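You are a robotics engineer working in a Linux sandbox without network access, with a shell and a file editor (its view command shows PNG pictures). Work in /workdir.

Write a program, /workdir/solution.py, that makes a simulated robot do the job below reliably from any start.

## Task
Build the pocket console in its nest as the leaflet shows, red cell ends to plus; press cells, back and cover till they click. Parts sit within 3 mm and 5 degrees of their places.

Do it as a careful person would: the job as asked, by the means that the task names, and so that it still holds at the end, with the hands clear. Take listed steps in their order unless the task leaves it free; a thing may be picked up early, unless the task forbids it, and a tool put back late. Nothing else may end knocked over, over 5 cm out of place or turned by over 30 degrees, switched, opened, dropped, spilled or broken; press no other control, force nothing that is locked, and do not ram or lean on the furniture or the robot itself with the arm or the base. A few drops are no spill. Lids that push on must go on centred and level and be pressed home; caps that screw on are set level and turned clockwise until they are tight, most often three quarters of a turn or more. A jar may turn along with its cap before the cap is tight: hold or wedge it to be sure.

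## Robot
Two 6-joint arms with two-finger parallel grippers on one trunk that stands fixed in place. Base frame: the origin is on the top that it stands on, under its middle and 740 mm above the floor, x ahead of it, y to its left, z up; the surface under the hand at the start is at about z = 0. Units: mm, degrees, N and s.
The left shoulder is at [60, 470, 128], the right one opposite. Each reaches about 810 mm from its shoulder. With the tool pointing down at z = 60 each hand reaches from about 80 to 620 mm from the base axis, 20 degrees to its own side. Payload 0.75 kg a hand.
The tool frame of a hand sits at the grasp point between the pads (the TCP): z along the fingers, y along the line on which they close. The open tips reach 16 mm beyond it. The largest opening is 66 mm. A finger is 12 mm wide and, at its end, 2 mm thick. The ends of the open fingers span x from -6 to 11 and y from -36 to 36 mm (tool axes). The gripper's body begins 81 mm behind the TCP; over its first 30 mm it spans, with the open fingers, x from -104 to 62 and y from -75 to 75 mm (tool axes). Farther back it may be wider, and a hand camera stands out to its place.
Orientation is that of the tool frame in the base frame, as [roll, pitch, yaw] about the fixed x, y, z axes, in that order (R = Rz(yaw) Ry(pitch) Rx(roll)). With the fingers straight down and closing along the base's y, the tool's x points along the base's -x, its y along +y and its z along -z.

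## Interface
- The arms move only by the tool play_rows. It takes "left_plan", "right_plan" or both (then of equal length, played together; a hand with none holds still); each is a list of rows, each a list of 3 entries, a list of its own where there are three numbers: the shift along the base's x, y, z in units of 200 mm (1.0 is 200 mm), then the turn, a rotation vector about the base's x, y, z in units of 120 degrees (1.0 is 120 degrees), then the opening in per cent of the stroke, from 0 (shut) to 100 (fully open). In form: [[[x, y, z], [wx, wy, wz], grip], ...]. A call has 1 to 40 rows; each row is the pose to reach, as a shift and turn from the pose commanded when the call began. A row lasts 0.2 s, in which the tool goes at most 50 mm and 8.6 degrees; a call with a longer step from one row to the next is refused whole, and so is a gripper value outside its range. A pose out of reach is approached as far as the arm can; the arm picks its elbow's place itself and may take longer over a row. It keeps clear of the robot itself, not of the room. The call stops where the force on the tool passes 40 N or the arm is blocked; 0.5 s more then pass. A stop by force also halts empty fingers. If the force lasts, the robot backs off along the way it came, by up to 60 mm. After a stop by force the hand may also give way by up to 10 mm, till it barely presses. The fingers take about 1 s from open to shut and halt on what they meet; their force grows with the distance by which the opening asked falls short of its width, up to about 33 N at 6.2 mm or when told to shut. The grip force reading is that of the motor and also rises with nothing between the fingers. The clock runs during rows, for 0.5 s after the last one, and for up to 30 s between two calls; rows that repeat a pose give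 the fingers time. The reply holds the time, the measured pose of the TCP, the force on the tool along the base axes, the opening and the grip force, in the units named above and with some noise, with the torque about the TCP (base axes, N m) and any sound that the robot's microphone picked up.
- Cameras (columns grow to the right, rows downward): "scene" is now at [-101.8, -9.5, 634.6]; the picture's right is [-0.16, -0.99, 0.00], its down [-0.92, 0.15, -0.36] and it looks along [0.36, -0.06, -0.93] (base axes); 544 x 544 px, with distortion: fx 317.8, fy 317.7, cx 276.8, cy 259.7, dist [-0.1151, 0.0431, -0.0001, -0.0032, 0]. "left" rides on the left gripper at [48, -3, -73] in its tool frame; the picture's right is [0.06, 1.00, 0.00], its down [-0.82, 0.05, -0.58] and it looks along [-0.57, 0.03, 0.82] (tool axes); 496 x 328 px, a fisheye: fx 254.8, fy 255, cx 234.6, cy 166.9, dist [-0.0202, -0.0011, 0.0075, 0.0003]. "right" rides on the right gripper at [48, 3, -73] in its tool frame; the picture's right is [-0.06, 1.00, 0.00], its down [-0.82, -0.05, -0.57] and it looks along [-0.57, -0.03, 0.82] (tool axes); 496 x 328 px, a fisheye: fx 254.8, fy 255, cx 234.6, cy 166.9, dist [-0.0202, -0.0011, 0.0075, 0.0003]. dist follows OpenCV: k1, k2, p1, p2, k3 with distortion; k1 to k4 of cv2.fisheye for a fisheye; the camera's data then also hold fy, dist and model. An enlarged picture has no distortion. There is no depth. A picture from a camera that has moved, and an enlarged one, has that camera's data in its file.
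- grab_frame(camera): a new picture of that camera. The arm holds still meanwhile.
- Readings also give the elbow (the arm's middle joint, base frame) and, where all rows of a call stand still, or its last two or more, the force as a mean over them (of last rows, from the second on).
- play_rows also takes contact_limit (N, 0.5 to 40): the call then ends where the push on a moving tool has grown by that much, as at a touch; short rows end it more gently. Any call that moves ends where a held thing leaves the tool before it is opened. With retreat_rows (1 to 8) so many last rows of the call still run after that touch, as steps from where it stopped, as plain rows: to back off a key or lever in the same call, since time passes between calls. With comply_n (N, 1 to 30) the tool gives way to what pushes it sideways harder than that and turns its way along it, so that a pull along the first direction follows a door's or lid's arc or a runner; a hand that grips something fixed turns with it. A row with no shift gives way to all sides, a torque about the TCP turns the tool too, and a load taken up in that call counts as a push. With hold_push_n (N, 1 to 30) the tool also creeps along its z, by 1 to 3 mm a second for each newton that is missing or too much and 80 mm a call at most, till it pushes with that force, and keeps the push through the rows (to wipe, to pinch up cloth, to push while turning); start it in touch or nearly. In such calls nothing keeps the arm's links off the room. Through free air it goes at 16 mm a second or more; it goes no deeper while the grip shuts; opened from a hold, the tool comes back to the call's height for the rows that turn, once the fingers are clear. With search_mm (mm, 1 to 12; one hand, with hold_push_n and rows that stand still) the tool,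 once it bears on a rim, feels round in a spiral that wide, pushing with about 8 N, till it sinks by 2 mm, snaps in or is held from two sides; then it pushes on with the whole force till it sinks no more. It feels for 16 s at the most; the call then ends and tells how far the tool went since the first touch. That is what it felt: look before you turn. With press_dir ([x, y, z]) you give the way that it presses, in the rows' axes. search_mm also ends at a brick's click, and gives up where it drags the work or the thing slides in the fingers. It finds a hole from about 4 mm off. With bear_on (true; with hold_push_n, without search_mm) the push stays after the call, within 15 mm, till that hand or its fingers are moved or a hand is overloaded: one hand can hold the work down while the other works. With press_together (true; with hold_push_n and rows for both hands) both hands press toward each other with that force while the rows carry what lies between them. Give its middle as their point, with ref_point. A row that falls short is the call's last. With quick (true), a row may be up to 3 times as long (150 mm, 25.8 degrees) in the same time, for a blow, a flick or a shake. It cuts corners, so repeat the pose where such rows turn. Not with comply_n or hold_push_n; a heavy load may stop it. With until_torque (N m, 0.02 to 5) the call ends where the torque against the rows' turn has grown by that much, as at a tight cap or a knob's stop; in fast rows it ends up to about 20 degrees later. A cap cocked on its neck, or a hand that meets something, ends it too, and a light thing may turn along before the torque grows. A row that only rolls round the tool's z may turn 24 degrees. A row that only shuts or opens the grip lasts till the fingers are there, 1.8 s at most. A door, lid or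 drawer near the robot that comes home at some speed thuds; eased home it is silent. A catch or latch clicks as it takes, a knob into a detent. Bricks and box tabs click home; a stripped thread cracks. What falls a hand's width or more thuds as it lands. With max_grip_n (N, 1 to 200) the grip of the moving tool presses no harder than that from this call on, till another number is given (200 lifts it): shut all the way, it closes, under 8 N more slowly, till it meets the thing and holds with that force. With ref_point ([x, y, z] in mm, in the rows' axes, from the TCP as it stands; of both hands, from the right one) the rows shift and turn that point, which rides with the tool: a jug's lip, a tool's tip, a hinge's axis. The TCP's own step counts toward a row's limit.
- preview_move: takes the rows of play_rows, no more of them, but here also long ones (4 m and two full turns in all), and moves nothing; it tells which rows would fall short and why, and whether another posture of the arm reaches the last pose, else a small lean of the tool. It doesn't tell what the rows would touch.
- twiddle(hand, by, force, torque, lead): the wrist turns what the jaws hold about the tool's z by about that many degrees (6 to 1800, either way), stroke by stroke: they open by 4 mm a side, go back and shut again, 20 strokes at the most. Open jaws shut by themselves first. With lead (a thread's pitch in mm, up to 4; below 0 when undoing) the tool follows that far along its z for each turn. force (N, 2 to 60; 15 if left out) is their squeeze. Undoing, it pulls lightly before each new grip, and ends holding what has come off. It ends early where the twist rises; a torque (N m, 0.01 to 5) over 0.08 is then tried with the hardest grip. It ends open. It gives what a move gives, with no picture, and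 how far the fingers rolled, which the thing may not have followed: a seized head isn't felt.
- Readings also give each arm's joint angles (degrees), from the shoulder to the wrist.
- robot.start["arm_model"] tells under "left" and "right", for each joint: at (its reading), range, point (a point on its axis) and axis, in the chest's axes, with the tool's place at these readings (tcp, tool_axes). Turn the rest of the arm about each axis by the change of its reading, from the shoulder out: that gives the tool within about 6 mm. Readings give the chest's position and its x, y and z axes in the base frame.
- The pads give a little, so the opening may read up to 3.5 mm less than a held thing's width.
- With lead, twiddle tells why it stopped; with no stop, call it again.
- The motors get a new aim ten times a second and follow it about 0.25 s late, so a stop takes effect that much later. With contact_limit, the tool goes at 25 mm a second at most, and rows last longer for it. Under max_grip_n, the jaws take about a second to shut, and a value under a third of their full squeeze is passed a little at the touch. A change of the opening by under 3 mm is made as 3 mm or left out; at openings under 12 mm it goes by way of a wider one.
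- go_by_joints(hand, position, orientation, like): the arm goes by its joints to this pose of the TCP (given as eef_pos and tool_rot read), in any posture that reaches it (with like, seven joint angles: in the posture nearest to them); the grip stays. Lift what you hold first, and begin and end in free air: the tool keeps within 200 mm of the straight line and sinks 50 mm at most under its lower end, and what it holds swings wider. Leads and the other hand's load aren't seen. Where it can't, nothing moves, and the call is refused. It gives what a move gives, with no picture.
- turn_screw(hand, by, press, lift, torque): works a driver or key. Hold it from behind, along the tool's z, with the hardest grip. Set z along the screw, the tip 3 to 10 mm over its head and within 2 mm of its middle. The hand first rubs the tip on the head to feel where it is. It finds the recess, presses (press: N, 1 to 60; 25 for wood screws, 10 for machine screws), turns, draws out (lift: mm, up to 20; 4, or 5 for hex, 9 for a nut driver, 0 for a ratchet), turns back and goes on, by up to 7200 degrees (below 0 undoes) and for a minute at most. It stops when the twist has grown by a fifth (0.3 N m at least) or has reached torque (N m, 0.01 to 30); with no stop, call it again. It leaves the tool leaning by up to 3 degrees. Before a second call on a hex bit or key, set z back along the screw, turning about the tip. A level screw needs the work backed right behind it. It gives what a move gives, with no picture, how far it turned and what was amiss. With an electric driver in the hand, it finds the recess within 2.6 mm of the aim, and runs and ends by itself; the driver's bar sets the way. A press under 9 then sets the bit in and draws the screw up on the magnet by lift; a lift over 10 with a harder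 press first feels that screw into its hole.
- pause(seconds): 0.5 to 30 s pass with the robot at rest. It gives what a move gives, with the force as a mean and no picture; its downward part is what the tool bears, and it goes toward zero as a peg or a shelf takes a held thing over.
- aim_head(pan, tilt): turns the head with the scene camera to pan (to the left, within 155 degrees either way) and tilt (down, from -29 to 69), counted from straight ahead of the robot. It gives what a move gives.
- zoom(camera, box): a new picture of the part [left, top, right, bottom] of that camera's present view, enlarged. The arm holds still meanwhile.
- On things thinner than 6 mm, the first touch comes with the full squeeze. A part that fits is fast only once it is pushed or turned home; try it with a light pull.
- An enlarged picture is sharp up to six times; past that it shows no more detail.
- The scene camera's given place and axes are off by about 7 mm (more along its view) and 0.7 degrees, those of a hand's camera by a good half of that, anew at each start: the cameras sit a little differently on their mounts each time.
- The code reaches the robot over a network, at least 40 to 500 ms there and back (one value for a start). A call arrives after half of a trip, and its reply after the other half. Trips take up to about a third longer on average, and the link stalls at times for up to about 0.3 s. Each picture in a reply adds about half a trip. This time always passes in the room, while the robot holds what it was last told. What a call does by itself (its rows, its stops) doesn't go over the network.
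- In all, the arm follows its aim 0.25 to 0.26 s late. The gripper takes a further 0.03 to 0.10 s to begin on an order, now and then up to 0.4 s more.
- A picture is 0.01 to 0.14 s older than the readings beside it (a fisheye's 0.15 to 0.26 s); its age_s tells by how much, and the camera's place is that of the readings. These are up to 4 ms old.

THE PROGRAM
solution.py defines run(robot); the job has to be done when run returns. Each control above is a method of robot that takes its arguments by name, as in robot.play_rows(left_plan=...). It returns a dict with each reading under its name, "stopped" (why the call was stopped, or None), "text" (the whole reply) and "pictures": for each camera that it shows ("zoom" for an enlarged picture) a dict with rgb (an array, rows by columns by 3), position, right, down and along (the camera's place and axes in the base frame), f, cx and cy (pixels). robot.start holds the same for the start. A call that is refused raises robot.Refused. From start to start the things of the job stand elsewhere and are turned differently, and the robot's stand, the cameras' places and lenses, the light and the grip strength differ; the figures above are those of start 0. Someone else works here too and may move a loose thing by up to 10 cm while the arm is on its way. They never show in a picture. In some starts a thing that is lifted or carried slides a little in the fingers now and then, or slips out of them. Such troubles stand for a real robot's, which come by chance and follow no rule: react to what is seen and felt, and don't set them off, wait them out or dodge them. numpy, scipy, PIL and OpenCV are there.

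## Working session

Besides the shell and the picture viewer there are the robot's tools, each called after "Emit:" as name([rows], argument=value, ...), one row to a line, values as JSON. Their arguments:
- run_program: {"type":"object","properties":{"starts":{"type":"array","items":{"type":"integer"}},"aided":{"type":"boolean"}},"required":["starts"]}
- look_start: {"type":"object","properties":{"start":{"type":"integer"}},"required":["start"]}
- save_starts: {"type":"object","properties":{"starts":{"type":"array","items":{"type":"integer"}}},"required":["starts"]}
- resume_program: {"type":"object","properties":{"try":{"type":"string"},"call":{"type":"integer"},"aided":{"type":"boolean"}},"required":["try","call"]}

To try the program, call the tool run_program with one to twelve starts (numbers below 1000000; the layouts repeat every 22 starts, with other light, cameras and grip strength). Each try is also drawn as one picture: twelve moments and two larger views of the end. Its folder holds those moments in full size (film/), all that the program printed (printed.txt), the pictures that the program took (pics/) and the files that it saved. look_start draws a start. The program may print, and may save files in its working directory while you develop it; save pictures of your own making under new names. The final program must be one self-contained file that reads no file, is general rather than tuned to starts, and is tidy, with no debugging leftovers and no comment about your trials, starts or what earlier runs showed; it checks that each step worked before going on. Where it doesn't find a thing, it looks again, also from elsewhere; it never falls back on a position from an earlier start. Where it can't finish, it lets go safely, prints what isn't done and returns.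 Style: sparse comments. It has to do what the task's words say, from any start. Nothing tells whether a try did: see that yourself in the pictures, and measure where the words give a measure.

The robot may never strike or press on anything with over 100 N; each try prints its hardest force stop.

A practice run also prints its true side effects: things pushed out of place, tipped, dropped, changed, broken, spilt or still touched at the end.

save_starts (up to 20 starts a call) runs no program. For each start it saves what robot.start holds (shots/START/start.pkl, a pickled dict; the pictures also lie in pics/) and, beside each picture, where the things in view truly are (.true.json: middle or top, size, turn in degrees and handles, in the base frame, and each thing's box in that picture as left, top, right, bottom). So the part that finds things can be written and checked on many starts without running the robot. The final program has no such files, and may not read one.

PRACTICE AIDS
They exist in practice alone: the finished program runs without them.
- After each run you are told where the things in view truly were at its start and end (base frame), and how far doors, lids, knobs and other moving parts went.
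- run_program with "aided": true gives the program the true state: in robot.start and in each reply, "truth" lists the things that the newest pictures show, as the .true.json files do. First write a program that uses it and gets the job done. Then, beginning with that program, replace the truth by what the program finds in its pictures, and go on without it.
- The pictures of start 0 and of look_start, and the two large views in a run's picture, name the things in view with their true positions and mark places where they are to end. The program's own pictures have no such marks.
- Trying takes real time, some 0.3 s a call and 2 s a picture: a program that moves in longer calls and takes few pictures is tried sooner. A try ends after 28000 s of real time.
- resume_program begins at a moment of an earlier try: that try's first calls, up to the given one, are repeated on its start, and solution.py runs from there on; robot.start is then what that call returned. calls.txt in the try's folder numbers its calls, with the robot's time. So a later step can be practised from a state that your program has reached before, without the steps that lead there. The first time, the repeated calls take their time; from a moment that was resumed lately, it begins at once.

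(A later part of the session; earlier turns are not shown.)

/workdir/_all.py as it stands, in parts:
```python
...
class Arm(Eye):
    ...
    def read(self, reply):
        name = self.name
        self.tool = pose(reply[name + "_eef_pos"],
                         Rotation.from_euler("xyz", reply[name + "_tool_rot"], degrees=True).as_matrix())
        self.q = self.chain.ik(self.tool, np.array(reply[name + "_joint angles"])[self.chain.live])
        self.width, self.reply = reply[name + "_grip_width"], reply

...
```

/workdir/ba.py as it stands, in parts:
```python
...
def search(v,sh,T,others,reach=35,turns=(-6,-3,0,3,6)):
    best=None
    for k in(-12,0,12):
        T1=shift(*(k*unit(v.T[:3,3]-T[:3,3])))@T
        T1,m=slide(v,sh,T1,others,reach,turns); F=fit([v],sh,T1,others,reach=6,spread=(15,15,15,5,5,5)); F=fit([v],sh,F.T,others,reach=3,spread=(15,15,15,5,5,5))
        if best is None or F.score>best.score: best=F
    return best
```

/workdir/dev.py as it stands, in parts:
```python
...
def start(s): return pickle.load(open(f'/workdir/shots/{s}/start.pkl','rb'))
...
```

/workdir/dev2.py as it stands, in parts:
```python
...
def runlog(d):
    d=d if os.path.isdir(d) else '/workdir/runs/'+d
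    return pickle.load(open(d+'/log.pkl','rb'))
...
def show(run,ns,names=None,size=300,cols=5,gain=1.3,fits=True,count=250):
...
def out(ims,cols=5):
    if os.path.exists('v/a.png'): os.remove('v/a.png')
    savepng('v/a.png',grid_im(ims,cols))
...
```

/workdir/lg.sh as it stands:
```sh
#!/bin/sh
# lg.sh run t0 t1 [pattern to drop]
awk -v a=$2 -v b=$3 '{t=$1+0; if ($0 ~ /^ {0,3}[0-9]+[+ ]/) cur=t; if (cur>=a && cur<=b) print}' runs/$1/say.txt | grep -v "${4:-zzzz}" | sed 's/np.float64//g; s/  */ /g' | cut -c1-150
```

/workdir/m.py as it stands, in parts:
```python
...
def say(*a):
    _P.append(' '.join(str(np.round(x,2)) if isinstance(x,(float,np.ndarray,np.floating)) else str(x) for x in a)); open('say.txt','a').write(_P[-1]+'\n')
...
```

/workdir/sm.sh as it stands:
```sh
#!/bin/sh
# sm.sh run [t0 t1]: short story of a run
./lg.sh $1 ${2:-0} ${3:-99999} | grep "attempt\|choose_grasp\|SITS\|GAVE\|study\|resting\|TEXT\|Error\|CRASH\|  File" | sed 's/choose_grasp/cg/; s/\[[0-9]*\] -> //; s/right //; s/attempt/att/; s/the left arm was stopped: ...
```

View /workdir/v/a.png

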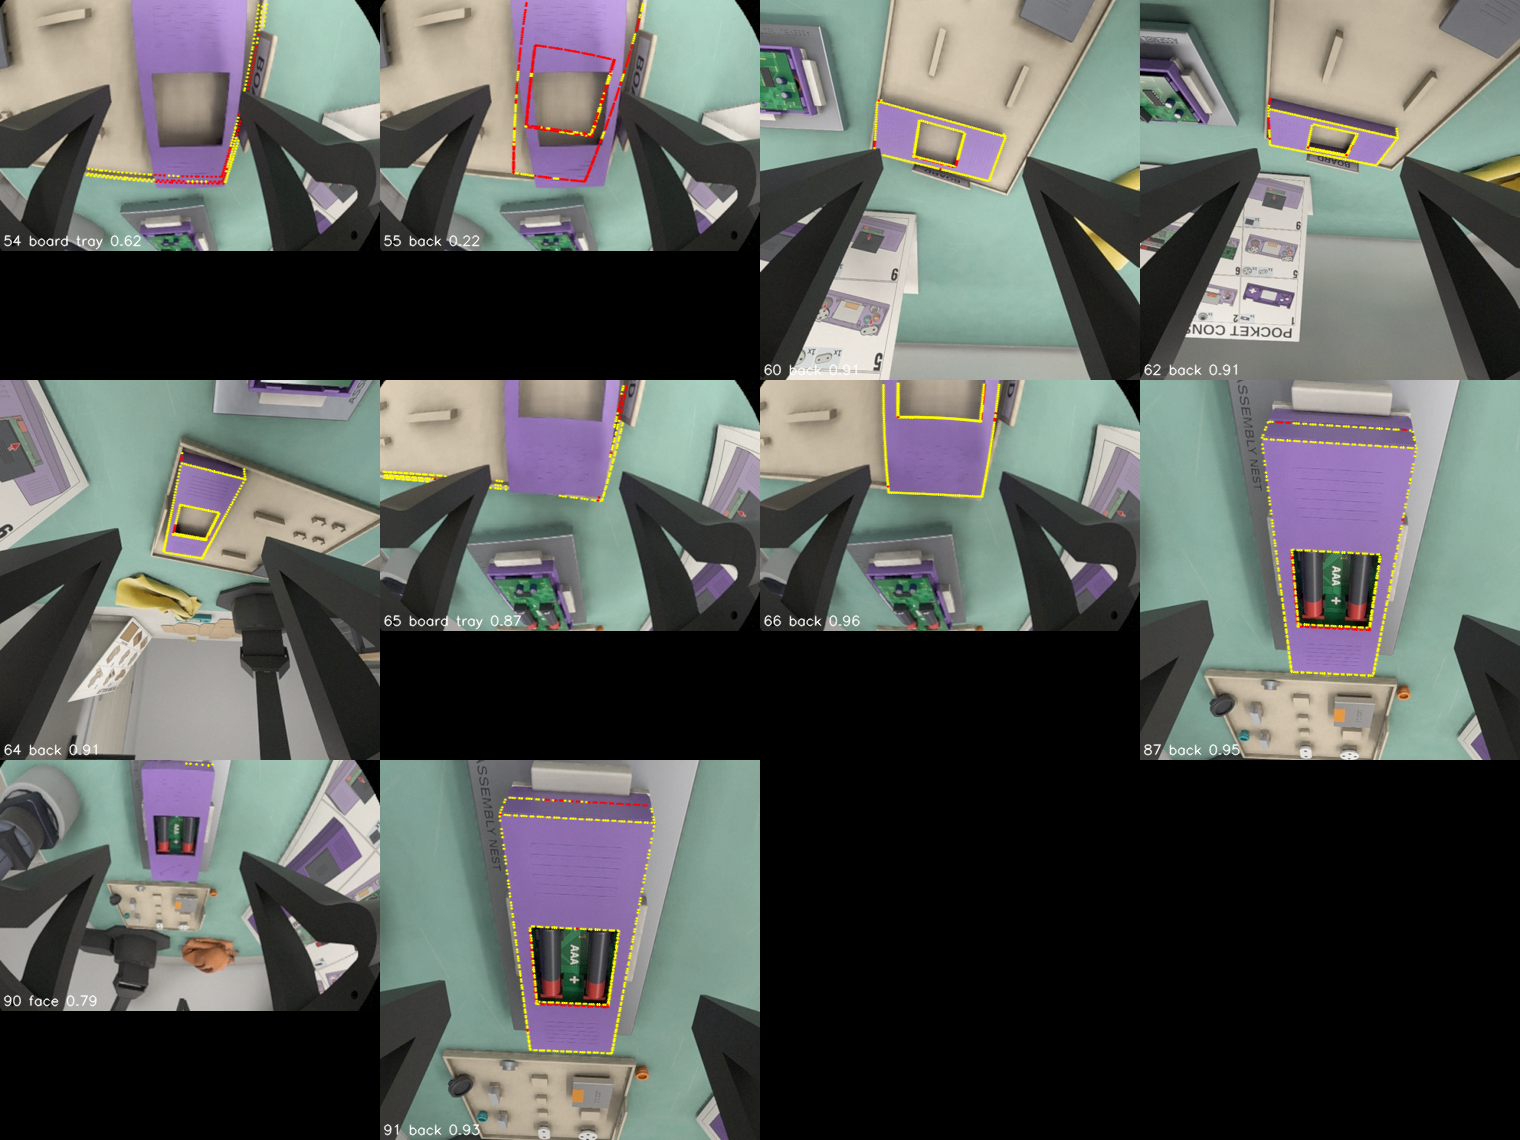

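```bash
cd /workdir && ./lg.sh 021_start13 50 140 | cut -c1-130; cat > t.py <<'E'
exec(open('dev2.py').read())
ims=show('021_start13',[16,17,18,19,20,21,22,23,24,26,28,32],size=380)
out(ims,4)
s=start(10)
for n in ('left','right'): print(s[n+'_eef_pos'],s[n+'_tool_rot'],s[n+'_joint angles'])
E
python t.py
```

```text
 50 #13 obs left face 0.85 299 [ 0.51 0.32 0.71 0.1 -0.1 -0.03] [-0.04 -0.19 -0.29]
 50+0 #13 choose_grasp left board [0] -> (grip48/0.8 <0.0 0.0 -1.0 l180> 56)
 57 #14 obs left board tray 0.98 240 [-0.3 -2.14 -0.89 0.54 -0.08 -0.55] [0.21 1.61 0.49]
 60+0 #15 align <152.1 216.5 13.2 l180> [0] -> None [ 0.55 -0.13 -12.41] [-0.1 -0.1 0.3]
 60+4 #15 creep <152.1 216.5 19.2 l180> [3] -> None [ 0.17 -0.09 -0.33] [-0.3 -0.3 -0.1]
 64+7 #15 guide <152.1 216.5 13.2 l180> [6] -> -0.05 [-0.12 -0.41 0.05] [ 0. -0.1 -0. ]
 in hand #16 True [0.95, 0.95] [-0.14 -0.2 -0.18 -0.14 -0.17 0.04] at [-0.32 -0.2 -6.56] hold z -6.37 w 47.1
 72+5 #16 guide <152.3 216.6 18.2 l180> [4] -> -0.32 [-0.41 1.11 -0.32] [-0.8 -0.3 0. ]
 50+29 #16 pick left board [17] -> None
 in hand #17 True [0.95, 0.92] [-0.03 0. 0.02 0. 0.01 -0.01] at [-0.35 -0.2 -6.54] hold z -6.37 w 47.1
 85 #18 obs left face 0.77 203 [ 0.35 2. 0.52 0.21 -0.29 0.16] [-0.08 -0.13 0.05]
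 89 #19 obs left face 0.89 194 [-0.34 -0.41 -0. 0.11 -0.29 0.19] [0.14 0.09 0.06]
 in hand #20 True [0.94, 0.93] [ 0.01 0. -0.01 0.02 -0.06 -0. ] at [-0.34 -0.19 -6.55] hold z -6.37 w 47.1
 92+0 #20 align <173.2 -25.7 31.9 l180> [0] -> None [-0.14 -0.9 -7.09] [-0.4 -0. 0.2]
 92+1 #20 creep <173.2 -25.7 39.3 l180> [1] -> None [ 0.46 -0.05 0.6 ] [-0.3 0.1 0.1]
 in hand #21 True [0.93, 0.87] [ 0.04 -0.01 0.01 0.13 -0.02 -0.01] at [-0.3 -0.2 -6.53] hold z -6.37 w 47.1
 94+0 #21 align <173.2 -25.8 31.9 l180> [0] -> None [ 0.47 -0.09 -6.78] [-0.3 -0. 0.1]
 94+3 #21 creep <173.2 -25.8 38.3 l180> [2] -> None [ 0.08 0.03 -0.17] [-0.2 -0. 0.2]
 96+5 #21 guide <173.2 -25.8 31.9 l180> [4] -> -0.05 [ 0.07 -0.91 0.05] [ 0.1 -0.1 0.4]
 107+4 #21 creep <173.4 -25.2 39.0 l180> [3] -> None [-0.34 0.66 -0.4 ] [-0.4 -0.2 -0. ]
 101+11 #21 let_go left face [5] -> None
 79+33 #21 seat left <0.0 0.0 32.8 l0> [15] -> None
 119 #25 SITS board inf [-0.9 0.36 -2.32 -2.04 1.43 -1.32] [0.18, 0.16]
 119+19 #31 study board [172.92 -25.18 38.42] [3] -> False
 138+10 #36 look_round [1] -> !! the face was not found
 119+28 #36 locate board [4] -> !! the face was not found
 119+28 #36 attempt board [4] -> !! the face was not found
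[396.4, 469.4, 204.6] [179.9, -0.5, -180.0] [0.2, -3.9, 0.0, 99.1, -0.1, 85.3, 0.1]
[304.5, -286.7, 323.9] [-179.7, -0.5, -179.9] [36.8, -7.1, 0.0, 79.6, 0.1, 108.2, 36.7]
```

View /workdir/v/a.png

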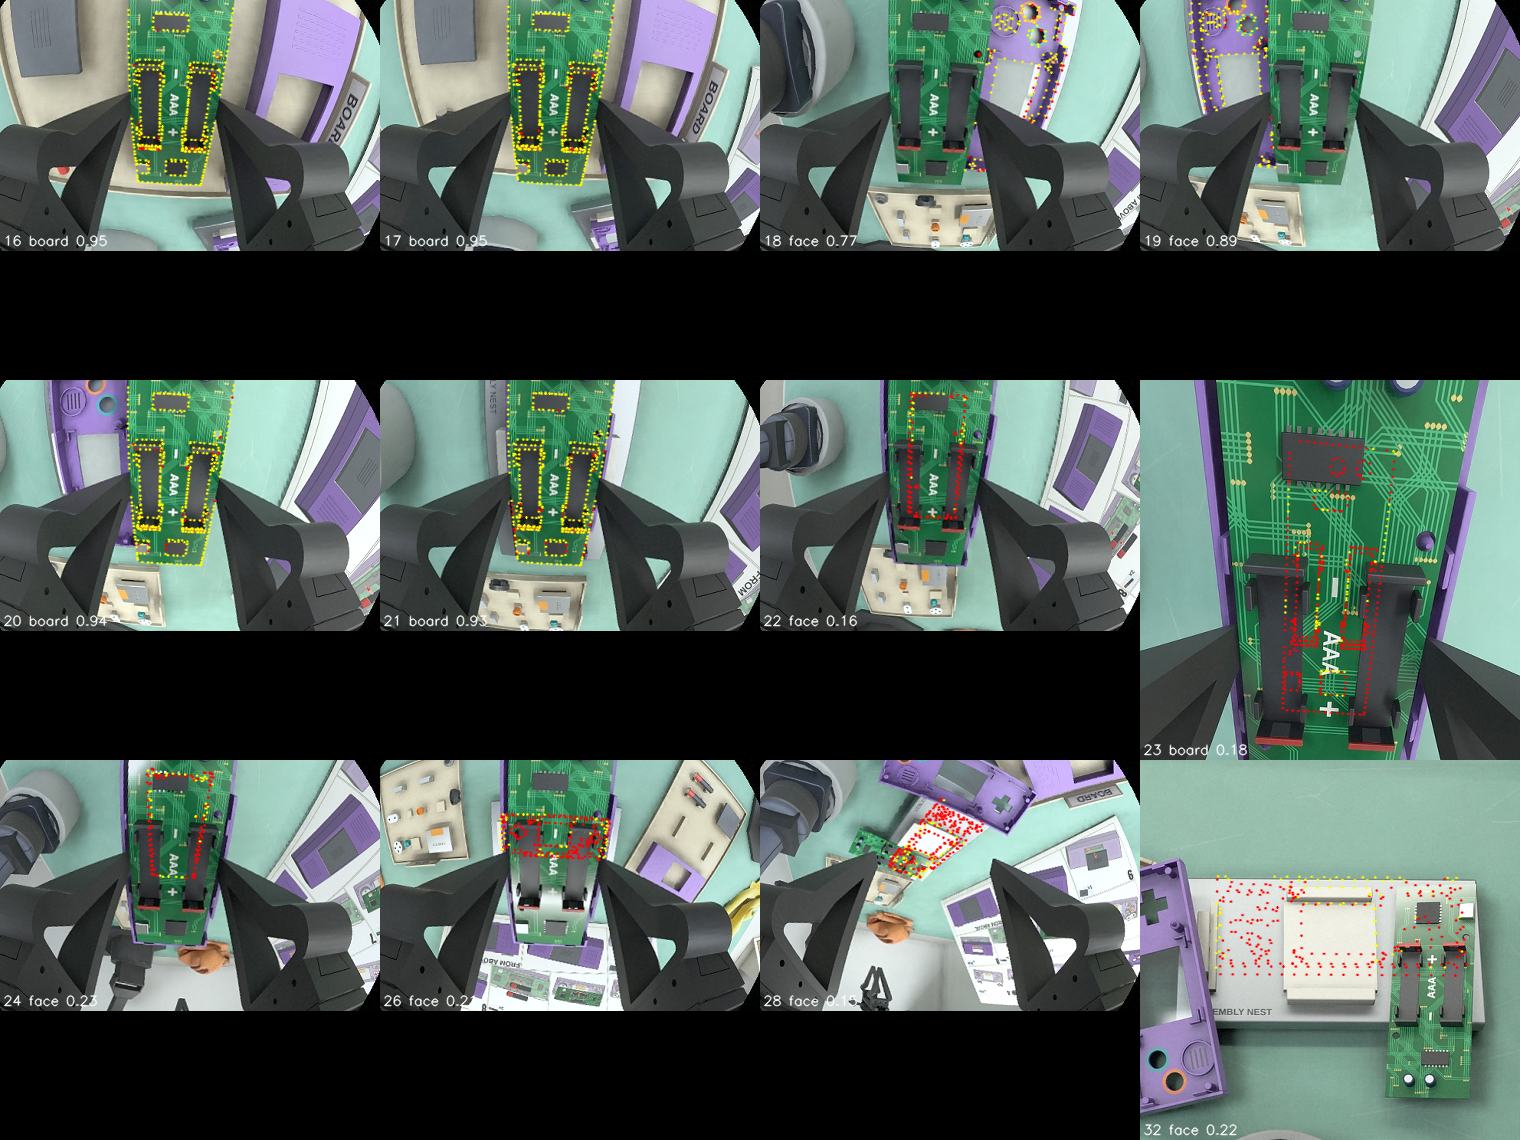

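```bash
cd /workdir && cat > t.py <<'E'
exec(open('dev2.py').read())
import re
for run in ['021_start13','021_start6','021_start5','021_start7','021_start1','021_start2','021_start16','021_start11']:
    L=runlog(run); txt=open('runs/'+run+'/say.txt').read()
    m=re.search(r'(\d+)\+\d+ *#\d+ *seat left <0.0 0.0 32.8',txt)
    if not m: continue
    t0=int(m.group(1)); c=[l for l in L['log'] if l['kind']=='call' and l['name']=='let_go' and l['t0']>t0][0]
    print(run,c['t0'])
    for l in [l for l in L['log'] if l['kind']=='read' and c['t0']-1.5<=l['t']<=c['t']+3]: print('  %.0f'%l['t'],l['T'][:3,3].round(1),l['opening'],l['w'],l['ff'],np.round(l['f']))
E
python t.py | head -90
```

```text
021_start13 101.1
  100 [172.9 -25.1  32.1] 0 47.1 22.0 [ 0. -3.  4.]
  101 [173.1 -24.9  31.9] 0 47.1 22.1 [-2.  3.  2.]
  107 [173.4 -25.1  32. ] 60 49.9 0.0 [-2.  7.  1.]
  108 [173.3 -25.3  34.6] 60 49.9 0.0 [-5. 18. -3.]
  110 [173.3 -24.9  36.3] 60 49.9 0.0 [-4. 14. -3.]
  111 [173.7 -25.8  39.4] 60 49.9 0.2 [-4. 16. -4.]
  112 [174.4 -25.8  53.9] 60 49.9 0.0 [  3. -14.  -2.]
  115 [173.2 -19.3 138.9] 66 50.1 0.1 [-0.  3. -0.]
021_start6 1127.7
  1126 [173.6 -28.6  29.8] 0 46.9 25.0 [  2. -12.   8.]
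  1128 [173.4 -28.6  29.9] 0 46.9 24.8 [-0.  2.  1.]
  1134 [174.  -28.7  30.4] 60 48.1 0.0 [-2.  6.  1.]
  1135 [173.8 -29.5  33.8] 60 48.1 0.0 [-3. 18. -2.]
  1136 [173.9 -29.3  33.8] 60 48.1 0.1 [-2. 10. -2.]
  1138 [173.9 -28.6  35.2] 60 48.1 0.1 [-3. 12. -4.]
  1139 [172.1 -27.2  48.7] 60 48.1 0.0 [  1. -10.  -3.]
021_start5 89.1
  88 [175.6 -30.5  32.2] 0 47.1 23.0 [ 1. -7.  4.]
  89 [175.5 -30.6  32.1] 0 47.1 23.0 [-0.  7. -0.]
  91 [175.7 -30.3  32. ] 60 60.1 0.1 [ 2. -7.  1.]
  92 [175.3 -30.4  34.1] 60 60.1 0.0 [-4. 14. -2.]
  93 [175.6 -30.9  36.5] 60 60.1 0.1 [-3. 14. -2.]
  94 [176.  -30.   37.7] 60 60.1 0.0 [-3. 12. -3.]
  96 [176.1 -30.3  52.6] 60 60.1 0.1 [-0. -1. -5.]
  98 [175.2 -24.5 139.3] 66 66.0 0.1 [-3. 16. -4.]
021_start7 100.5
  100 [171.  -31.   32.3] 0 47.1 22.9 [ 2. -9.  8.]
  100 [171.  -31.   32.3] 0 47.1 22.8 [-0.  5.  3.]
  102 [170.6 -30.9  32.1] 60 60.1 0.0 [ 1. -5.  4.]
  103 [170.6 -30.8  32.5] 60 60.1 0.1 [-2. 16. -2.]
  104 [170.8 -30.5  33.5] 60 60.1 0.0 [-3. 15. -3.]
  105 [170.2 -30.6  35.3] 60 60.1 0.0 [-3. 14. -3.]
  106 [170.3 -30.4  36.8] 60 60.1 0.0 [-3. 12. -3.]
  107 [170.3 -30.5  51.2] 60 60.1 0.1 [ 2. -5. -4.]
  110 [169.  -24.7 138.1] 66 66.0 0.1 [-3. 19. -6.]
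021_start1 935.9
  935 [170.6 -29.4  32.1] 0 47.0 22.1 [  2. -11.   7.]
  936 [170.6 -29.4  32.1] 0 47.0 21.1 [-1.  6.  1.]
  942 [170.9 -29.6  32.4] 60 50.7 0.0 [-1.  4.  3.]
  943 [171.9 -29.5  34.5] 60 59.9 0.1 [-4. 19. -2.]
  944 [170.9 -30.1  37.2] 60 59.9 0.1 [-4. 18. -2.]
  945 [169.8 -29.4  52.5] 60 59.9 0.0 [ 0. -4. -4.]
  948 [169.7 -24.7 139.3] 66 65.9 0.0 [-1.  6. -2.]
021_start2 747.8
  747 [173.7 -27.6  32.9] 0 47.2 22.7 [ 0. -1.  9.]
  748 [173.7 -27.6  32.9] 0 47.2 22.9 [-3.  4.  3.]
  749 [174.3 -27.5  33.3] 60 60.1 0.2 [-1.  3.  3.]
  750 [174.3 -27.7  35. ] 60 60.1 0.0 [-5. 17. -2.]
  751 [174.5 -28.3  37.4] 60 60.1 0.1 [-4. 17. -2.]
  752 [174.4 -28.   40.5] 60 60.1 0.1 [-4. 15. -2.]
  754 [174.4 -28.5  54.9] 60 60.1 0.2 [  3. -17.  -1.]
  756 [173.5 -21.  139.8] 66 65.9 0.1 [-5. 24. -7.]
021_start16 1822.9
  1822 [161.1 -28.7  32.3] 0 47.0 24.3 [  4. -19.   7.]
  1823 [161.1 -28.7  32.3] 0 47.0 23.8 [ 2. -3.  4.]
  1824 [165.8 -28.1  32.8] 60 59.2 0.1 [2. 7. 0.]
  1826 [165.  -28.9  36.9] 60 60.0 0.1 [-5. 18. -1.]
  1826 [166.2 -28.9  39.9] 60 60.0 0.0 [-4. 18. -3.]
  1828 [166.1 -27.9  40. ] 60 60.0 0.1 [-1. 10. -2.]
  1829 [165.5 -26.7  54.3] 60 60.0 0.1 [  5. -21.  -1.]
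  1832 [161.  -21.2 138.6] 66 66.0 0.1 [-5. 24. -8.]
021_start11 2090.6
  2089 [168.3  19.6  32.6] 0 47.0 24.1 [  3. -12.  10.]
  2091 [168.3  19.6  32.6] 0 47.0 23.5 [ 1. -4.  5.]
  2097 [168.3  19.6  32.6] 60 50.3 0.1 [-1.  5.  3.]
  2098 [166.9  20.6  34.2] 60 60.1 0.0 [-2.  6.  0.]
  2099 [169.   20.4  34.5] 60 60.1 0.0 [-3.  9. -2.]
  2101 [167.5  19.3  35.8] 60 60.1 0.0 [-2. 12. -3.]
  2102 [167.8  20.1  37. ] 60 60.1 0.1 [-3. 10. -4.]
  2103 [168.7  19.4  39.2] 60 60.1 0.1 [-4.  9. -3.]
  2105 [168.6  21.8  54.8] 60 60.1 0.0 [-1.  4. -6.]
  2107 [166.8  25.6 138.2] 66 65.9 0.3 [-0. -1.  1.]
```

```bash
cd /workdir && for s in 16 11; do echo "=== $s"; ./sm.sh 021_start$s | grep -v " cg "; done
```

```text
=== 16
 16+53 #25 study cross key [ 203.25 -275.5 10.28] True
 78+20 #37 study orange key [ 144.27 -273.54 9.98] True
 107+27 #49 study teal key [ 57.15 -344.59 9.96] True
 146+19 #61 study speaker [ 166.95 -161.01 9.85] False
 165+28 #67 study speaker [124.73 -87.4 20.32] False
 193+24 #73 study speaker [ 2.55 -366.21 9.85] False
 218+28 #79 study speaker [ -7.05 -375.81 9.85] False
 258+17 #86 study speaker [ 159.09 -205.86 9.85] False
 291+19 #94 study speaker [ 172.32 -244.83 9.86] False
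 329+27 #102 study speaker [137.28 -96.75 9.89] False
 372+23 #109 study speaker [129.28 -64.16 10.28] False
 409+0 #111 study speaker [310.47 14.87 10.32] !! the hand has no view of [310. 15. 10.]
 416+36 #119 study speaker [302.47 94.87 10.32] !! the left hand has no view of [302. 95. 10.]
 465+31 #126 study speaker [168.4 -16.75 10.27] False
 508+16 #133 study speaker [143. 276.5 8.69] False
 533+20 #140 study speaker [144.94 247.73 8.85] False
 564+15 #147 study speaker [149.31 209.32 9.17] False
 607+19 #161 study speaker [ 166.81 -161.78 9.72] False
 626+28 #167 study speaker [125.21 -86.82 20.13] False
 654+26 #173 study speaker [ 2.41 -366.98 9.72] False
 680+30 #179 study speaker [ 136.01 -101.22 20.13] False
 724+5 #182 study speaker [ 208.54 -272.39 9.72] False
 742+19 #190 study speaker [ 172.43 -245.38 9.73] False
 793+23 #199 study speaker [128.9 -64.71 10.1 ] False
 840+4 #202 study speaker [303.07 94.37 10.12] !! the left hand has no view of [303. 94. 10.]
 852+29 #209 study speaker [169.07 -16.63 10.12] False
 893+15 #216 study speaker [153.48 243.3 9.34] False
 924+15 #224 study speaker [149.64 210.03 9.47] False
 949+15 #231 study speaker [138.86 268.92 9.61] False
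 596+376#232 att speaker !! the speaker was not found
 984+20 #247 study speaker [ 168.34 -160.61 9.77] True
1036+0 #251 resting speaker <98.6 -197.5 6.6 l20>
 984+73 #252 att speaker None
1057+17 #258 study speaker [ 98.88 -195.98 10.69] True
1142 #270 SITS speaker 0.61 [ 0.27 0.18 0.61 -0.05 -0.04 -0. ] [0.97, 0.98]
1057+86 #270 att speaker True
1205 #282 SITS screen 0.6 [-0.66 0.33 0.6 0.25 -0.58 0.05] [0.78, 0.78]
1142+62 #282 att screen True
1226+0 #286 resting teal key <105.0 -226.3 3.7 l0>
1205+47 #287 att teal key None
1252+22 #293 study teal key [ 105.49 -225.46 10.2 ] True
1363 #305 SITS teal key 0.92 [-0.36 -0.54 0.86 -2.64 -0.79 -0. ] [0.66, 0.66]
1252+111#305 att teal key True
1432 #317 SITS orange key 0.96 [ 0.01 0.16 0.96 -1.69 -0.79 -0. ] [0.87, 0.8]
1363+69 #317 att orange key True
1516 #331 SITS cross key 0.42 [ 0.04 -0.05 0.41 -1.21 0.37 -0. ] [0.8, 0.81]
1432+84 #331 att cross key True
1583 #343 SITS left shoulder key 0.69 [-0.63 0.61 -0.03 0.48 -2. -0.24] [0.7, 0.67]
1516+67 #343 att left shoulder key True
1645 #355 SITS shoulder key 0.29 [-0.14 0.4 -0.23 0.87 -0.09 0.01] [0.77, 0.72]
1583+62 #355 att shoulder key True
1707 #367 SITS oval pad 0.5 [ 0.33 1. 0.5 0.66 -0.2 -0.13] [0.97, 0.98]
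1645+62 #367 att oval pad True
1769 #379 SITS round pad 0.59 [ 0.35 -0.02 0.59 0.22 -0.19 -0.72] [0.9, 0.9]
1707+61 #379 att round pad True
1835 #391 SITS board 0.94 [ 0.18 -0.31 0.94 -0.31 0.64 0.02] [0.84, 0.85]
1769+66 #391 att board True
 TEXT heard: snap
1898 #405 SITS far cell 0.74 [ 0.15 -0.22 0.74 -0.4 -0. 0.85] [0.92, 0.92]
1835+62 #405 att far cell True
1967 #419 SITS near cell 4.35 [ 0.3 -0.43 4.35 -1.37 0.01 -0.09] [0.78, 0.54]
 TEXT heard: snap
2000 #423 SITS near cell 0.25 [ 0.15 0.27 -0.22 0.69 -0. -0.33] [0.51, 0.89]
1898+102#423 att near cell True
2070 #435 SITS back 0.41 [ 0.63 0.09 0.01 -0.58 0.12 -0.23] [0.96, 0.95]
 TEXT heard: snap
2152 #439 SITS back 0.21 [ 0.29 -0.14 -0.06 0.02 0.3 -0.1 ] [0.97, 0.97]
2000+153#439 att back True
2211 #451 SITS cover 2.53 [ 0.43 0.02 2.53 -0.09 0.34 0.04] [0.95, 0.95]
 TEXT heard: snap
2239 #455 SITS cover 1.05 [ 0.4 -0.02 1.05 -0.81 0.16 0.05] [0.92, 0.92]
2152+87 #455 att cover True
=== 11
 16+62 #25 study cross key [ 96.41 -317.82 9.44] True
 91+20 #37 study orange key [ 76.21 -131.06 9.83] True
 120+20 #49 study teal key [ 57.06 -207.76 9.88] True
 148+28 #61 study speaker [ 40.25 -121.31 9.94] True
 176+34 #63 att speaker !! the speaker was not gripped
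 218+28 #72 study speaker [ 44.32 -121.4 7.47] False
 256+22 #84 study speaker [ 167.39 -157.44 9.86] False
 278+25 #90 study speaker [ 215.39 -203.04 9.86] True
 218+112#92 att speaker !! the speaker was not gripped
 338+8 #97 study speaker [ 228.83 -194.31 6.64] False
 352+28 #109 study speaker [ 40.49 -122.76 9.89] False
 380+25 #115 study speaker [ 168.89 -182.76 9.89] False
 405+26 #121 study speaker [ 167.69 -159.96 9.89] False
 431+60 #134 study speaker [151.17 201.28 10.35] False
 513+24 #142 study speaker [ 86.63 -312.37 9.86] False
 551+0 #143 study speaker [ 301.8 -261.44 9.84] !! the hand has no view of [ 302. -261. 10.]
 555+22 #150 study speaker [ 216.8 -226.44 9.84] False
 600+26 #158 study speaker [137.92 -17.37 10.47] False
 634+25 #165 study speaker [177.92 8.92 10.31] False
 677+27 #174 study speaker [126.87 -23.24 10.28] False
 739+17 #184 study speaker [163.24 262.31 10.62] False
 338+426#185 att speaker !! the speaker was not found
 774+30 #200 study speaker [ 40.48 -121.97 9.85] False
 803+24 #206 study speaker [ 215.68 -203.57 9.85] False
 827+24 #212 study speaker [ 167.68 -160.37 9.85] False
 852+27 #218 study speaker [149.8 201.79 10.64] False
 892+17 #225 study speaker [ 209.28 -184.49 9.89] False
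 917+25 #232 study speaker [ 37.28 -302.49 9.89] False
 959+17 #240 study speaker [ 176.28 -174.49 9.89] False
 984+36 #247 study speaker [ 23.89 -122.41 9.92] True
1055+0 #251 resting speaker <161.1 -218.1 13.8 l117>
1077+0 #255 resting speaker <148.4 -217.5 13.8 l117>
 774+340#256 att speaker None
1113+27 #262 study speaker [ 148.57 -218.94 9.53] True
1172+0 #266 resting speaker <147.6 -216.7 13.8 l108>
1113+89 #267 att speaker None
GAVE UP speaker the speaker was not found
1281 #279 SITS screen 0.75 [-0.16 0.25 0.75 0.05 -0.5 -0.04] [0.79, 0.79]
1213+68 #279 att screen True
1380 #291 SITS teal key 0.52 [ 0.31 -0.15 0.52 -0.19 -0.65 -0. ] [0.89, 0.63]
1281+100#291 att teal key True
1475 #303 SITS orange key 1.15 [-0.36 0.15 0.22 -0.16 3.45 -0. ] [0.8, 0.75]
1380+94 #303 att orange key True
1475+14 #305 att cross key !! the cross key is not where it was
1499+24 #314 study cross key [ 70.43 -316.62 11.14] True
1565+0 #318 resting cross key <89.3 -214.8 4.7 l6>
1499+88 #319 att cross key None
1587+19 #325 study cross key [ 89.88 -213.9 10.75] True
1679 #337 SITS cross key 0.52 [ 0.01 -0.42 0.52 -1.34 0.18 0. ] [0.87, 0.87]
1587+92 #337 att cross key True
1765 #349 SITS left shoulder key 0.53 [-0.37 -0.39 0.53 0.54 -1.05 -0.81] [0.74, 0.74]
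1679+86 #349 att left shoulder key True
1835 #361 SITS shoulder key 1.1 [-0.05 -0.28 0.32 -0.38 -3.23 -0.64] [0.77, 0.77]
1765+70 #361 att shoulder key True
1904 #373 SITS oval pad 0.35 [-0.12 -0.24 0.35 0.04 -0.04 0.11] [1.0, 1.0]
1835+69 #373 att oval pad True
1904+32 #377 att round pad !! the arm was stopped: stopped in row 18 (right hand): the held thing left th
1946+21 #386 study round pad [166.93 -61.61 18.07] True
2034 #398 SITS round pad 0.79 [-0.2 -0.24 0.79 0.06 -0.21 0.14] [0.9, 0.9]
1946+88 #398 att round pad True
2111 #410 SITS board 0.93 [ 1.29 -0.72 0.93 -0.38 0.17 0.33] [0.87, 0.88]
2034+78 #410 att board True
2190 #424 SITS far cell 2.19 [ 0.55 1.75 2.19 -3.66 0.05 -0.4 ] [0.93, 0.93]
 TEXT heard: snap
2217 #428 SITS far cell 3.7 [-0.23 1.93 3.7 -3.26 0.04 -0.46] [0.62, 0.58]
2111+106#428 att far cell False
2224 #432 SITS far cell 3.45 [-1.24 1.52 3.45 -2.99 0.03 -1.02] [0.58, 0.6]
2217+8 #432 att far cell False
2232 #436 SITS far cell 3.55 [-0.21 1.71 3.55 -2.54 0.03 -0.33] [0.6, 0.77]
2224+8 #436 att far cell False
2239 #440 SITS far cell 3.83 [-0.18 1.78 3.83 -3.01 0.03 -0.48] [0.6, 0.77]
2232+8 #440 att far cell False
2247 #444 SITS far cell 3.57 [-1.43 1.84 3.57 -2.93 0.03 -0.41] [0.56, 0.51]
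2239+8 #444 att far cell False
GAVE UP far cell the far cell does not stay in its seat
2333 #458 SITS near cell 3.68 [ 0.27 0.83 3.68 -5.88 0.08 -0. ] [0.95, 0.95]
 TEXT heard: snap
2375 #462 SITS near cell inf [-0.43 0.48 0.95 0.23 -0. -0.78] [0.48, 0.51]
2255+120#462 att near cell False
2375+23 #468 study near cell [154.9 21.2 44.53] True
2417 #472 SITS near cell 0.4 [-0.35 -0.07 0.4 -0.29 0. 0.12] [0.78, 0.79]
2464 #476 SITS near cell 0.13 [-0.36 0.34 0.13 -0.37 0. 0.1 ] [0.53, 0.54]
2375+89 #476 att near cell False
2472 #480 SITS near cell 0.3 [-0.42 0.14 0.3 -0.26 0. 0.19] [0.69, 0.71]
2464+8 #480 att near cell !! the left hand has no way to [154. 21. 56.]
GAVE UP near cell the left hand has no way to [205. 330. 170.]
 TEXT heard: snap
2549 #492 SITS back 2.47 [ 0.57 0.69 2.47 -0.28 0.41 -0.13] [0.9, 0.9]
2479+70 #492 att back True
2620 #504 SITS cover 2.46 [ 0.55 0.26 2.46 -0.06 0.21 0.02] [0.96, 0.96]
 TEXT heard: snap
2649 #508 SITS cover 1.27 [ 0.37 0.04 1.27 -0.11 -0. -0.21] [0.95, 0.93]
2549+100#508 att cover True
```

```bash
cd /workdir && for s in 6 9 15 ; do echo "=== $s"; ./sm.sh 021_start$s 0 1150 | grep -v "SITS"; done; cat > t.py <<'E'
exec(open('dev2.py').read())
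for k in range(20):
    s=start(k); print(k,*[np.round(s[n+'_eef_pos']) for n in ('left','right')],*[np.round(s[n+'_tool_rot']) for n in ('left','right')])
E
python t.py
```

```text
=== 6
 17+57 #25 study cross key [ 196.85 -285.3 10.04] True
 84+20 #37 study orange key [ 127.4 -218.26 10.13] True
 114+30 #49 study teal key [ 76.98 -337.02 10.08] True
 156+20 #61 study speaker [ 66.11 -190.6 10.11] True
 175+0 #61 cg speaker (grip12/6.7 <0.0 0.0 5.4 l180> 20)
 175+68 #73 att speaker True
 243+0 #73 cg screen (grip49.5/4.2 <0.0 0.0 2.5 l180> 58)
 243+26 #77 att screen !! the arm was stopped: stopped in row 10 (right hand): the held thing left the to
 276+20 #86 study screen [ 185.14 -117.3 18.23] True
 296+0 #86 cg screen (grip49.5/4.2 <0.0 0.0 2.5 l180> 54)
 276+40 #88 att screen !! the arm was stopped: stopped in row 2 (right hand): the force on the tool passe
 324+19 #97 study screen [ 190.48 -143.75 11.9 ] True
 342+0 #97 cg screen (grip49.5/4.2 <0.0 0.0 2.5 l180> 54)
 324+40 #99 att screen !! the arm was stopped: stopped in row 2 (right hand): the force on the tool passe
 376+19 #108 study screen [ 190.46 -144.36 12.14] True
 395+0 #108 cg screen (grip49.5/4.2 <0.0 0.0 2.5 l180> 54)
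 376+40 #110 att screen !! the arm was stopped: stopped in row 2 (right hand): the force on the tool pass
 423+20 #119 study screen [ 190.66 -143.58 11.76] True
 443+0 #119 cg screen (grip49.5/4.2 <0.0 0.0 2.5 l180> 54)
 423+43 #121 att screen !! the fingers did not get round the screen
GAVE UP screen the fingers did not get round the screen
 477+0 #121 cg teal key (grip12.6/8.5 <-0.0 -0.3 6.9 l170> 21)
 477+26 #125 att teal key !! the hand has no way to [185. 12. 42.]
 507+0 #125 resting teal key <171.4 -263.5 4.1 l0>
 532+21 #135 study teal key [ 171.36 -264.07 9.95] True
 553+0 #135 cg teal key (grip12.6/8.5 <0.0 0.0 6.9 l180> 21)
 532+85 #147 att teal key True
 617+0 #147 cg orange key (grip12.6/9.6 <0.0 0.0 8.2 l180> 21)
 617+74 #159 att orange key True
 691+0 #159 cg cross key (grip25/9.4 <0.5 0.0 8.0 l160> 33)
 691+71 #171 att cross key True
 762+0 #171 cg left shoulder key (grip7.75/6.5 <0.0 0.0 4.8 l180> 16)
 762+69 #183 att left shoulder key True
 830+0 #183 cg right shoulder key (grip7.75/6.5 <0.0 0.0 4.8 l180> 16)
 830+72 #195 att shoulder key True
 902+0 #195 cg oval pad (grip14.7/4.9 <0.0 0.0 3.5 l180> 23)
 902+61 #207 att oval pad True
 964+0 #207 cg round pad (grip25.1/5 <0.0 0.0 3.9 l180> 33)
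 964+66 #219 att round pad True
1068+0 #226 cg left board (grip48/0.8 <0.0 0.0 -1.0 l180> 56)
1030+116#238 att board False
 TEXT heard: thud, thud
1146+20 #244 study board [173.14 -29.27 38.75] False
1146+30 #249 att board !! the face was not found
GAVE UP board the face was not found
=== 9
 13+48 #25 study cross key [ 197.89 -285.52 10.04] True
 70+16 #37 study orange key [ 51.09 -207.34 10.22] True
 94+16 #49 study teal key [ 119.94 -224.67 10.43] True
 120+27 #61 study speaker [ 125.7 -365.24 10.4 ] True
 147+0 #61 cg speaker (grip18/2.4 <1.0 -0.6 1.7 l120> 22)
 147+30 #63 att speaker !! the arm was stopped: stopped in row 2 (right hand): the force on the tool pass
 185+28 #72 study speaker [ 127.01 -364.94 7.78] True
 213+0 #72 cg speaker (grip18/2.4 <1.0 -0.6 1.7 l120> 22)
 185+53 #74 att speaker !! the fingers did not get round the speaker
 245+28 #83 study speaker [ 127.49 -365.35 7.57] True
 273+0 #83 cg speaker (grip18/2.4 <0.8 0.8 3.0 l60> 22)
 301+0 #87 resting speaker <156.6 -264.1 12.9 l75>
 245+92 #88 att speaker None
 337+25 #94 study speaker [ 153.08 -264.14 9.05] True
 362+0 #94 cg speaker (grip18/2.4 <-0.0 -0.6 3.5 l30> 26)
 384+0 #98 resting speaker <160.4 -260.6 14.2 l114>
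 337+74 #99 att speaker None
 411+25 #105 study speaker [ 160.89 -260.09 8.78] True
 436+0 #105 cg speaker (grip18/2.4 <1.1 0.3 1.8 l120> 26)
 411+49 #107 att speaker !! the fingers did not get round the speaker
GAVE UP speaker the fingers did not get round the speaker
 468+0 #107 cg teal key (grip12.6/8.5 <0.0 0.0 6.9 l180> 21)
 468+72 #119 att teal key True
 539+0 #119 cg orange key (grip12.6/8.5 <0.0 0.0 6.9 l180> 21)
 539+77 #131 att orange key True
 616+0 #131 cg cross key (grip25/9.4 <0.5 0.0 8.0 l160> 33)
 616+60 #143 att cross key True
=== 15
 16+56 #25 study speaker [ 26.49 -194.17 9.87] True
 72+0 #25 cg speaker (grip18/2.4 <0.6 0.0 3.5 l30> 26)
 102+0 #29 resting speaker <158.0 -262.0 13.8 l122>
 72+59 #30 att speaker None
 131+21 #36 study speaker [ 159.96 -262.32 7.65] True
 152+0 #36 cg speaker (grip18/2.4 <-0.6 -0.2 3.5 l30> 26)
 189+0 #40 resting speaker <157.9 -262.5 13.8 l122>
 131+90 #41 att speaker None
 221+22 #47 study speaker [ 155.16 -263.23 8.44] True
 243+0 #47 cg speaker (grip18/2.4 <-0.6 -0.2 3.5 l30> 26)
 272+0 #51 resting speaker <157.2 -262.7 13.9 l122>
 221+84 #52 att speaker None
 306+21 #58 study speaker [ 153.63 -261.43 8.49] True
 327+0 #58 cg speaker (grip18/2.4 <-0.6 0.0 3.5 l30> 26)
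 355+0 #62 resting speaker <156.7 -263.3 13.8 l122>
 306+82 #63 att speaker None
 388+21 #69 study speaker [ 154.68 -262.8 8.41] True
 409+0 #69 cg speaker (grip18/2.4 <-0.6 -0.2 3.5 l30> 26)
 438+0 #73 resting speaker <156.1 -263.6 12.9 l83>
 388+85 #74 att speaker None
GAVE UP speaker the speaker does not stay in its seat
0 [290.  -1. 230.] [ 304. -288.  316.] [180.  -0. 180.] [-180.   -0. -180.]
1 [353.  36. 227.] [ 307. -284.  270.] [179.  -0. 180.] [-180.   -0. -180.]
2 [289.  25. 228.] [ 280. -311.  337.] [179.  -0. 180.] [-180.   -0.  180.]
3 [396. 471. 249.] [ 336. -250.  253.] [180.  -0. 180.] [-180.   -0.  180.]
4 [352.  45. 227.] [ 311. -280.  336.] [179.  -0. 180.] [-180.   -0. -180.]
5 [287.  48. 268.] [ 390. -385.  273.] [179.  -0. 180.] [-180.   -1. -180.]
6 [290.   8. 228.] [ 314. -313.  252.] [179.  -0. 180.] [-180.   -0. -180.]
7 [353.  38. 227.] [ 310. -282.  340.] [179.  -0. 180.] [-180.   -0. -180.]
8 [352.  43. 228.] [ 303. -289.  309.] [179.  -0. 180.] [-180.   -0. -180.]
9 [397. 470. 250.] [ 355. -288.  254.] [ 180.   -0. -180.] [-180.   -0. -180.]
10 [396. 469. 205.] [ 304. -287.  324.] [ 180.   -0. -180.] [-180.   -0. -180.]
11 [337. 111. 229.] [ 365. -204.  230.] [179.  -0. 180.] [-180.   -0. -180.]
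12 [348.  65. 228.] [ 298. -294.  299.] [179.  -0. 180.] [-180.   -0.  180.]
13 [397. 470. 299.] [ 346. -330.  304.] [180.  -1. 180.] [-180.   -0. -180.]
14 [395. 471. 204.] [ 276. -394.  316.] [180.  -1. 180.] [-180.   -0. -180.]
15 [290.   6. 227.] [ 359. -370.  256.] [179.  -0. 180.] [-180.   -0.  180.]
16 [352.  43. 228.] [ 318. -273.  302.] [179.  -0. 180.] [-180.   -0. -180.]
17 [352.  44. 231.] [ 292. -300.  326.] [180.   0. 180.] [-180.   -0.  180.]
18 [348.  69. 228.] [ 350. -350.  284.] [179.  -0. 180.] [-180.   -0. -180.]
19 [290.  19. 228.] [ 366. -320.  286.] [179.  -0. 180.] [-180.   -0. -180.]
```

```bash
cd /workdir && cat > t.py <<'E'
exec(open('dev2.py').read())
ims=show('021_start16',[57,59,61,243,245,247],size=250)+show('021_start11',[57,59,61,63,68,70,72,80,82,84,86,88,90,243,245,247,249,250],size=250)
out(ims,6)
E
python t.py; ./lg.sh 021_start11 176 212 obs
```

```text
 176+0 #61 choose_grasp right speaker [0] -> (grip12/6.7 <0.0 0.0 5.4 l180> 20)
 198+0 #63 align <43.4 -121.4 8.5 l136> [0] -> None [ 9.63 -0.34 -9.24] [-0. -0.1 0.1]
 198+2 #63 creep <39.2 -121.2 12.8 l136> [2] -> None [ 0.88 0.23 -0.63] [-0.3 -0.2 0.2]
 201+6 #63 guide <43.4 -121.4 8.5 l136> [5] -> -0.18 [0.04 0.09 0.29] [-0.5 -0.2 0.4]
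 176+34 #63 pick right speaker [12] -> !! the speaker was not gripped
 176+34 #63 attempt speaker [12] -> !! the speaker was not gripped
 210+3 #63 recover [2] -> None
 176+1026#267fit_in speaker [225] -> !! the speaker was not found
GAVE UP speaker the speaker was not found
```

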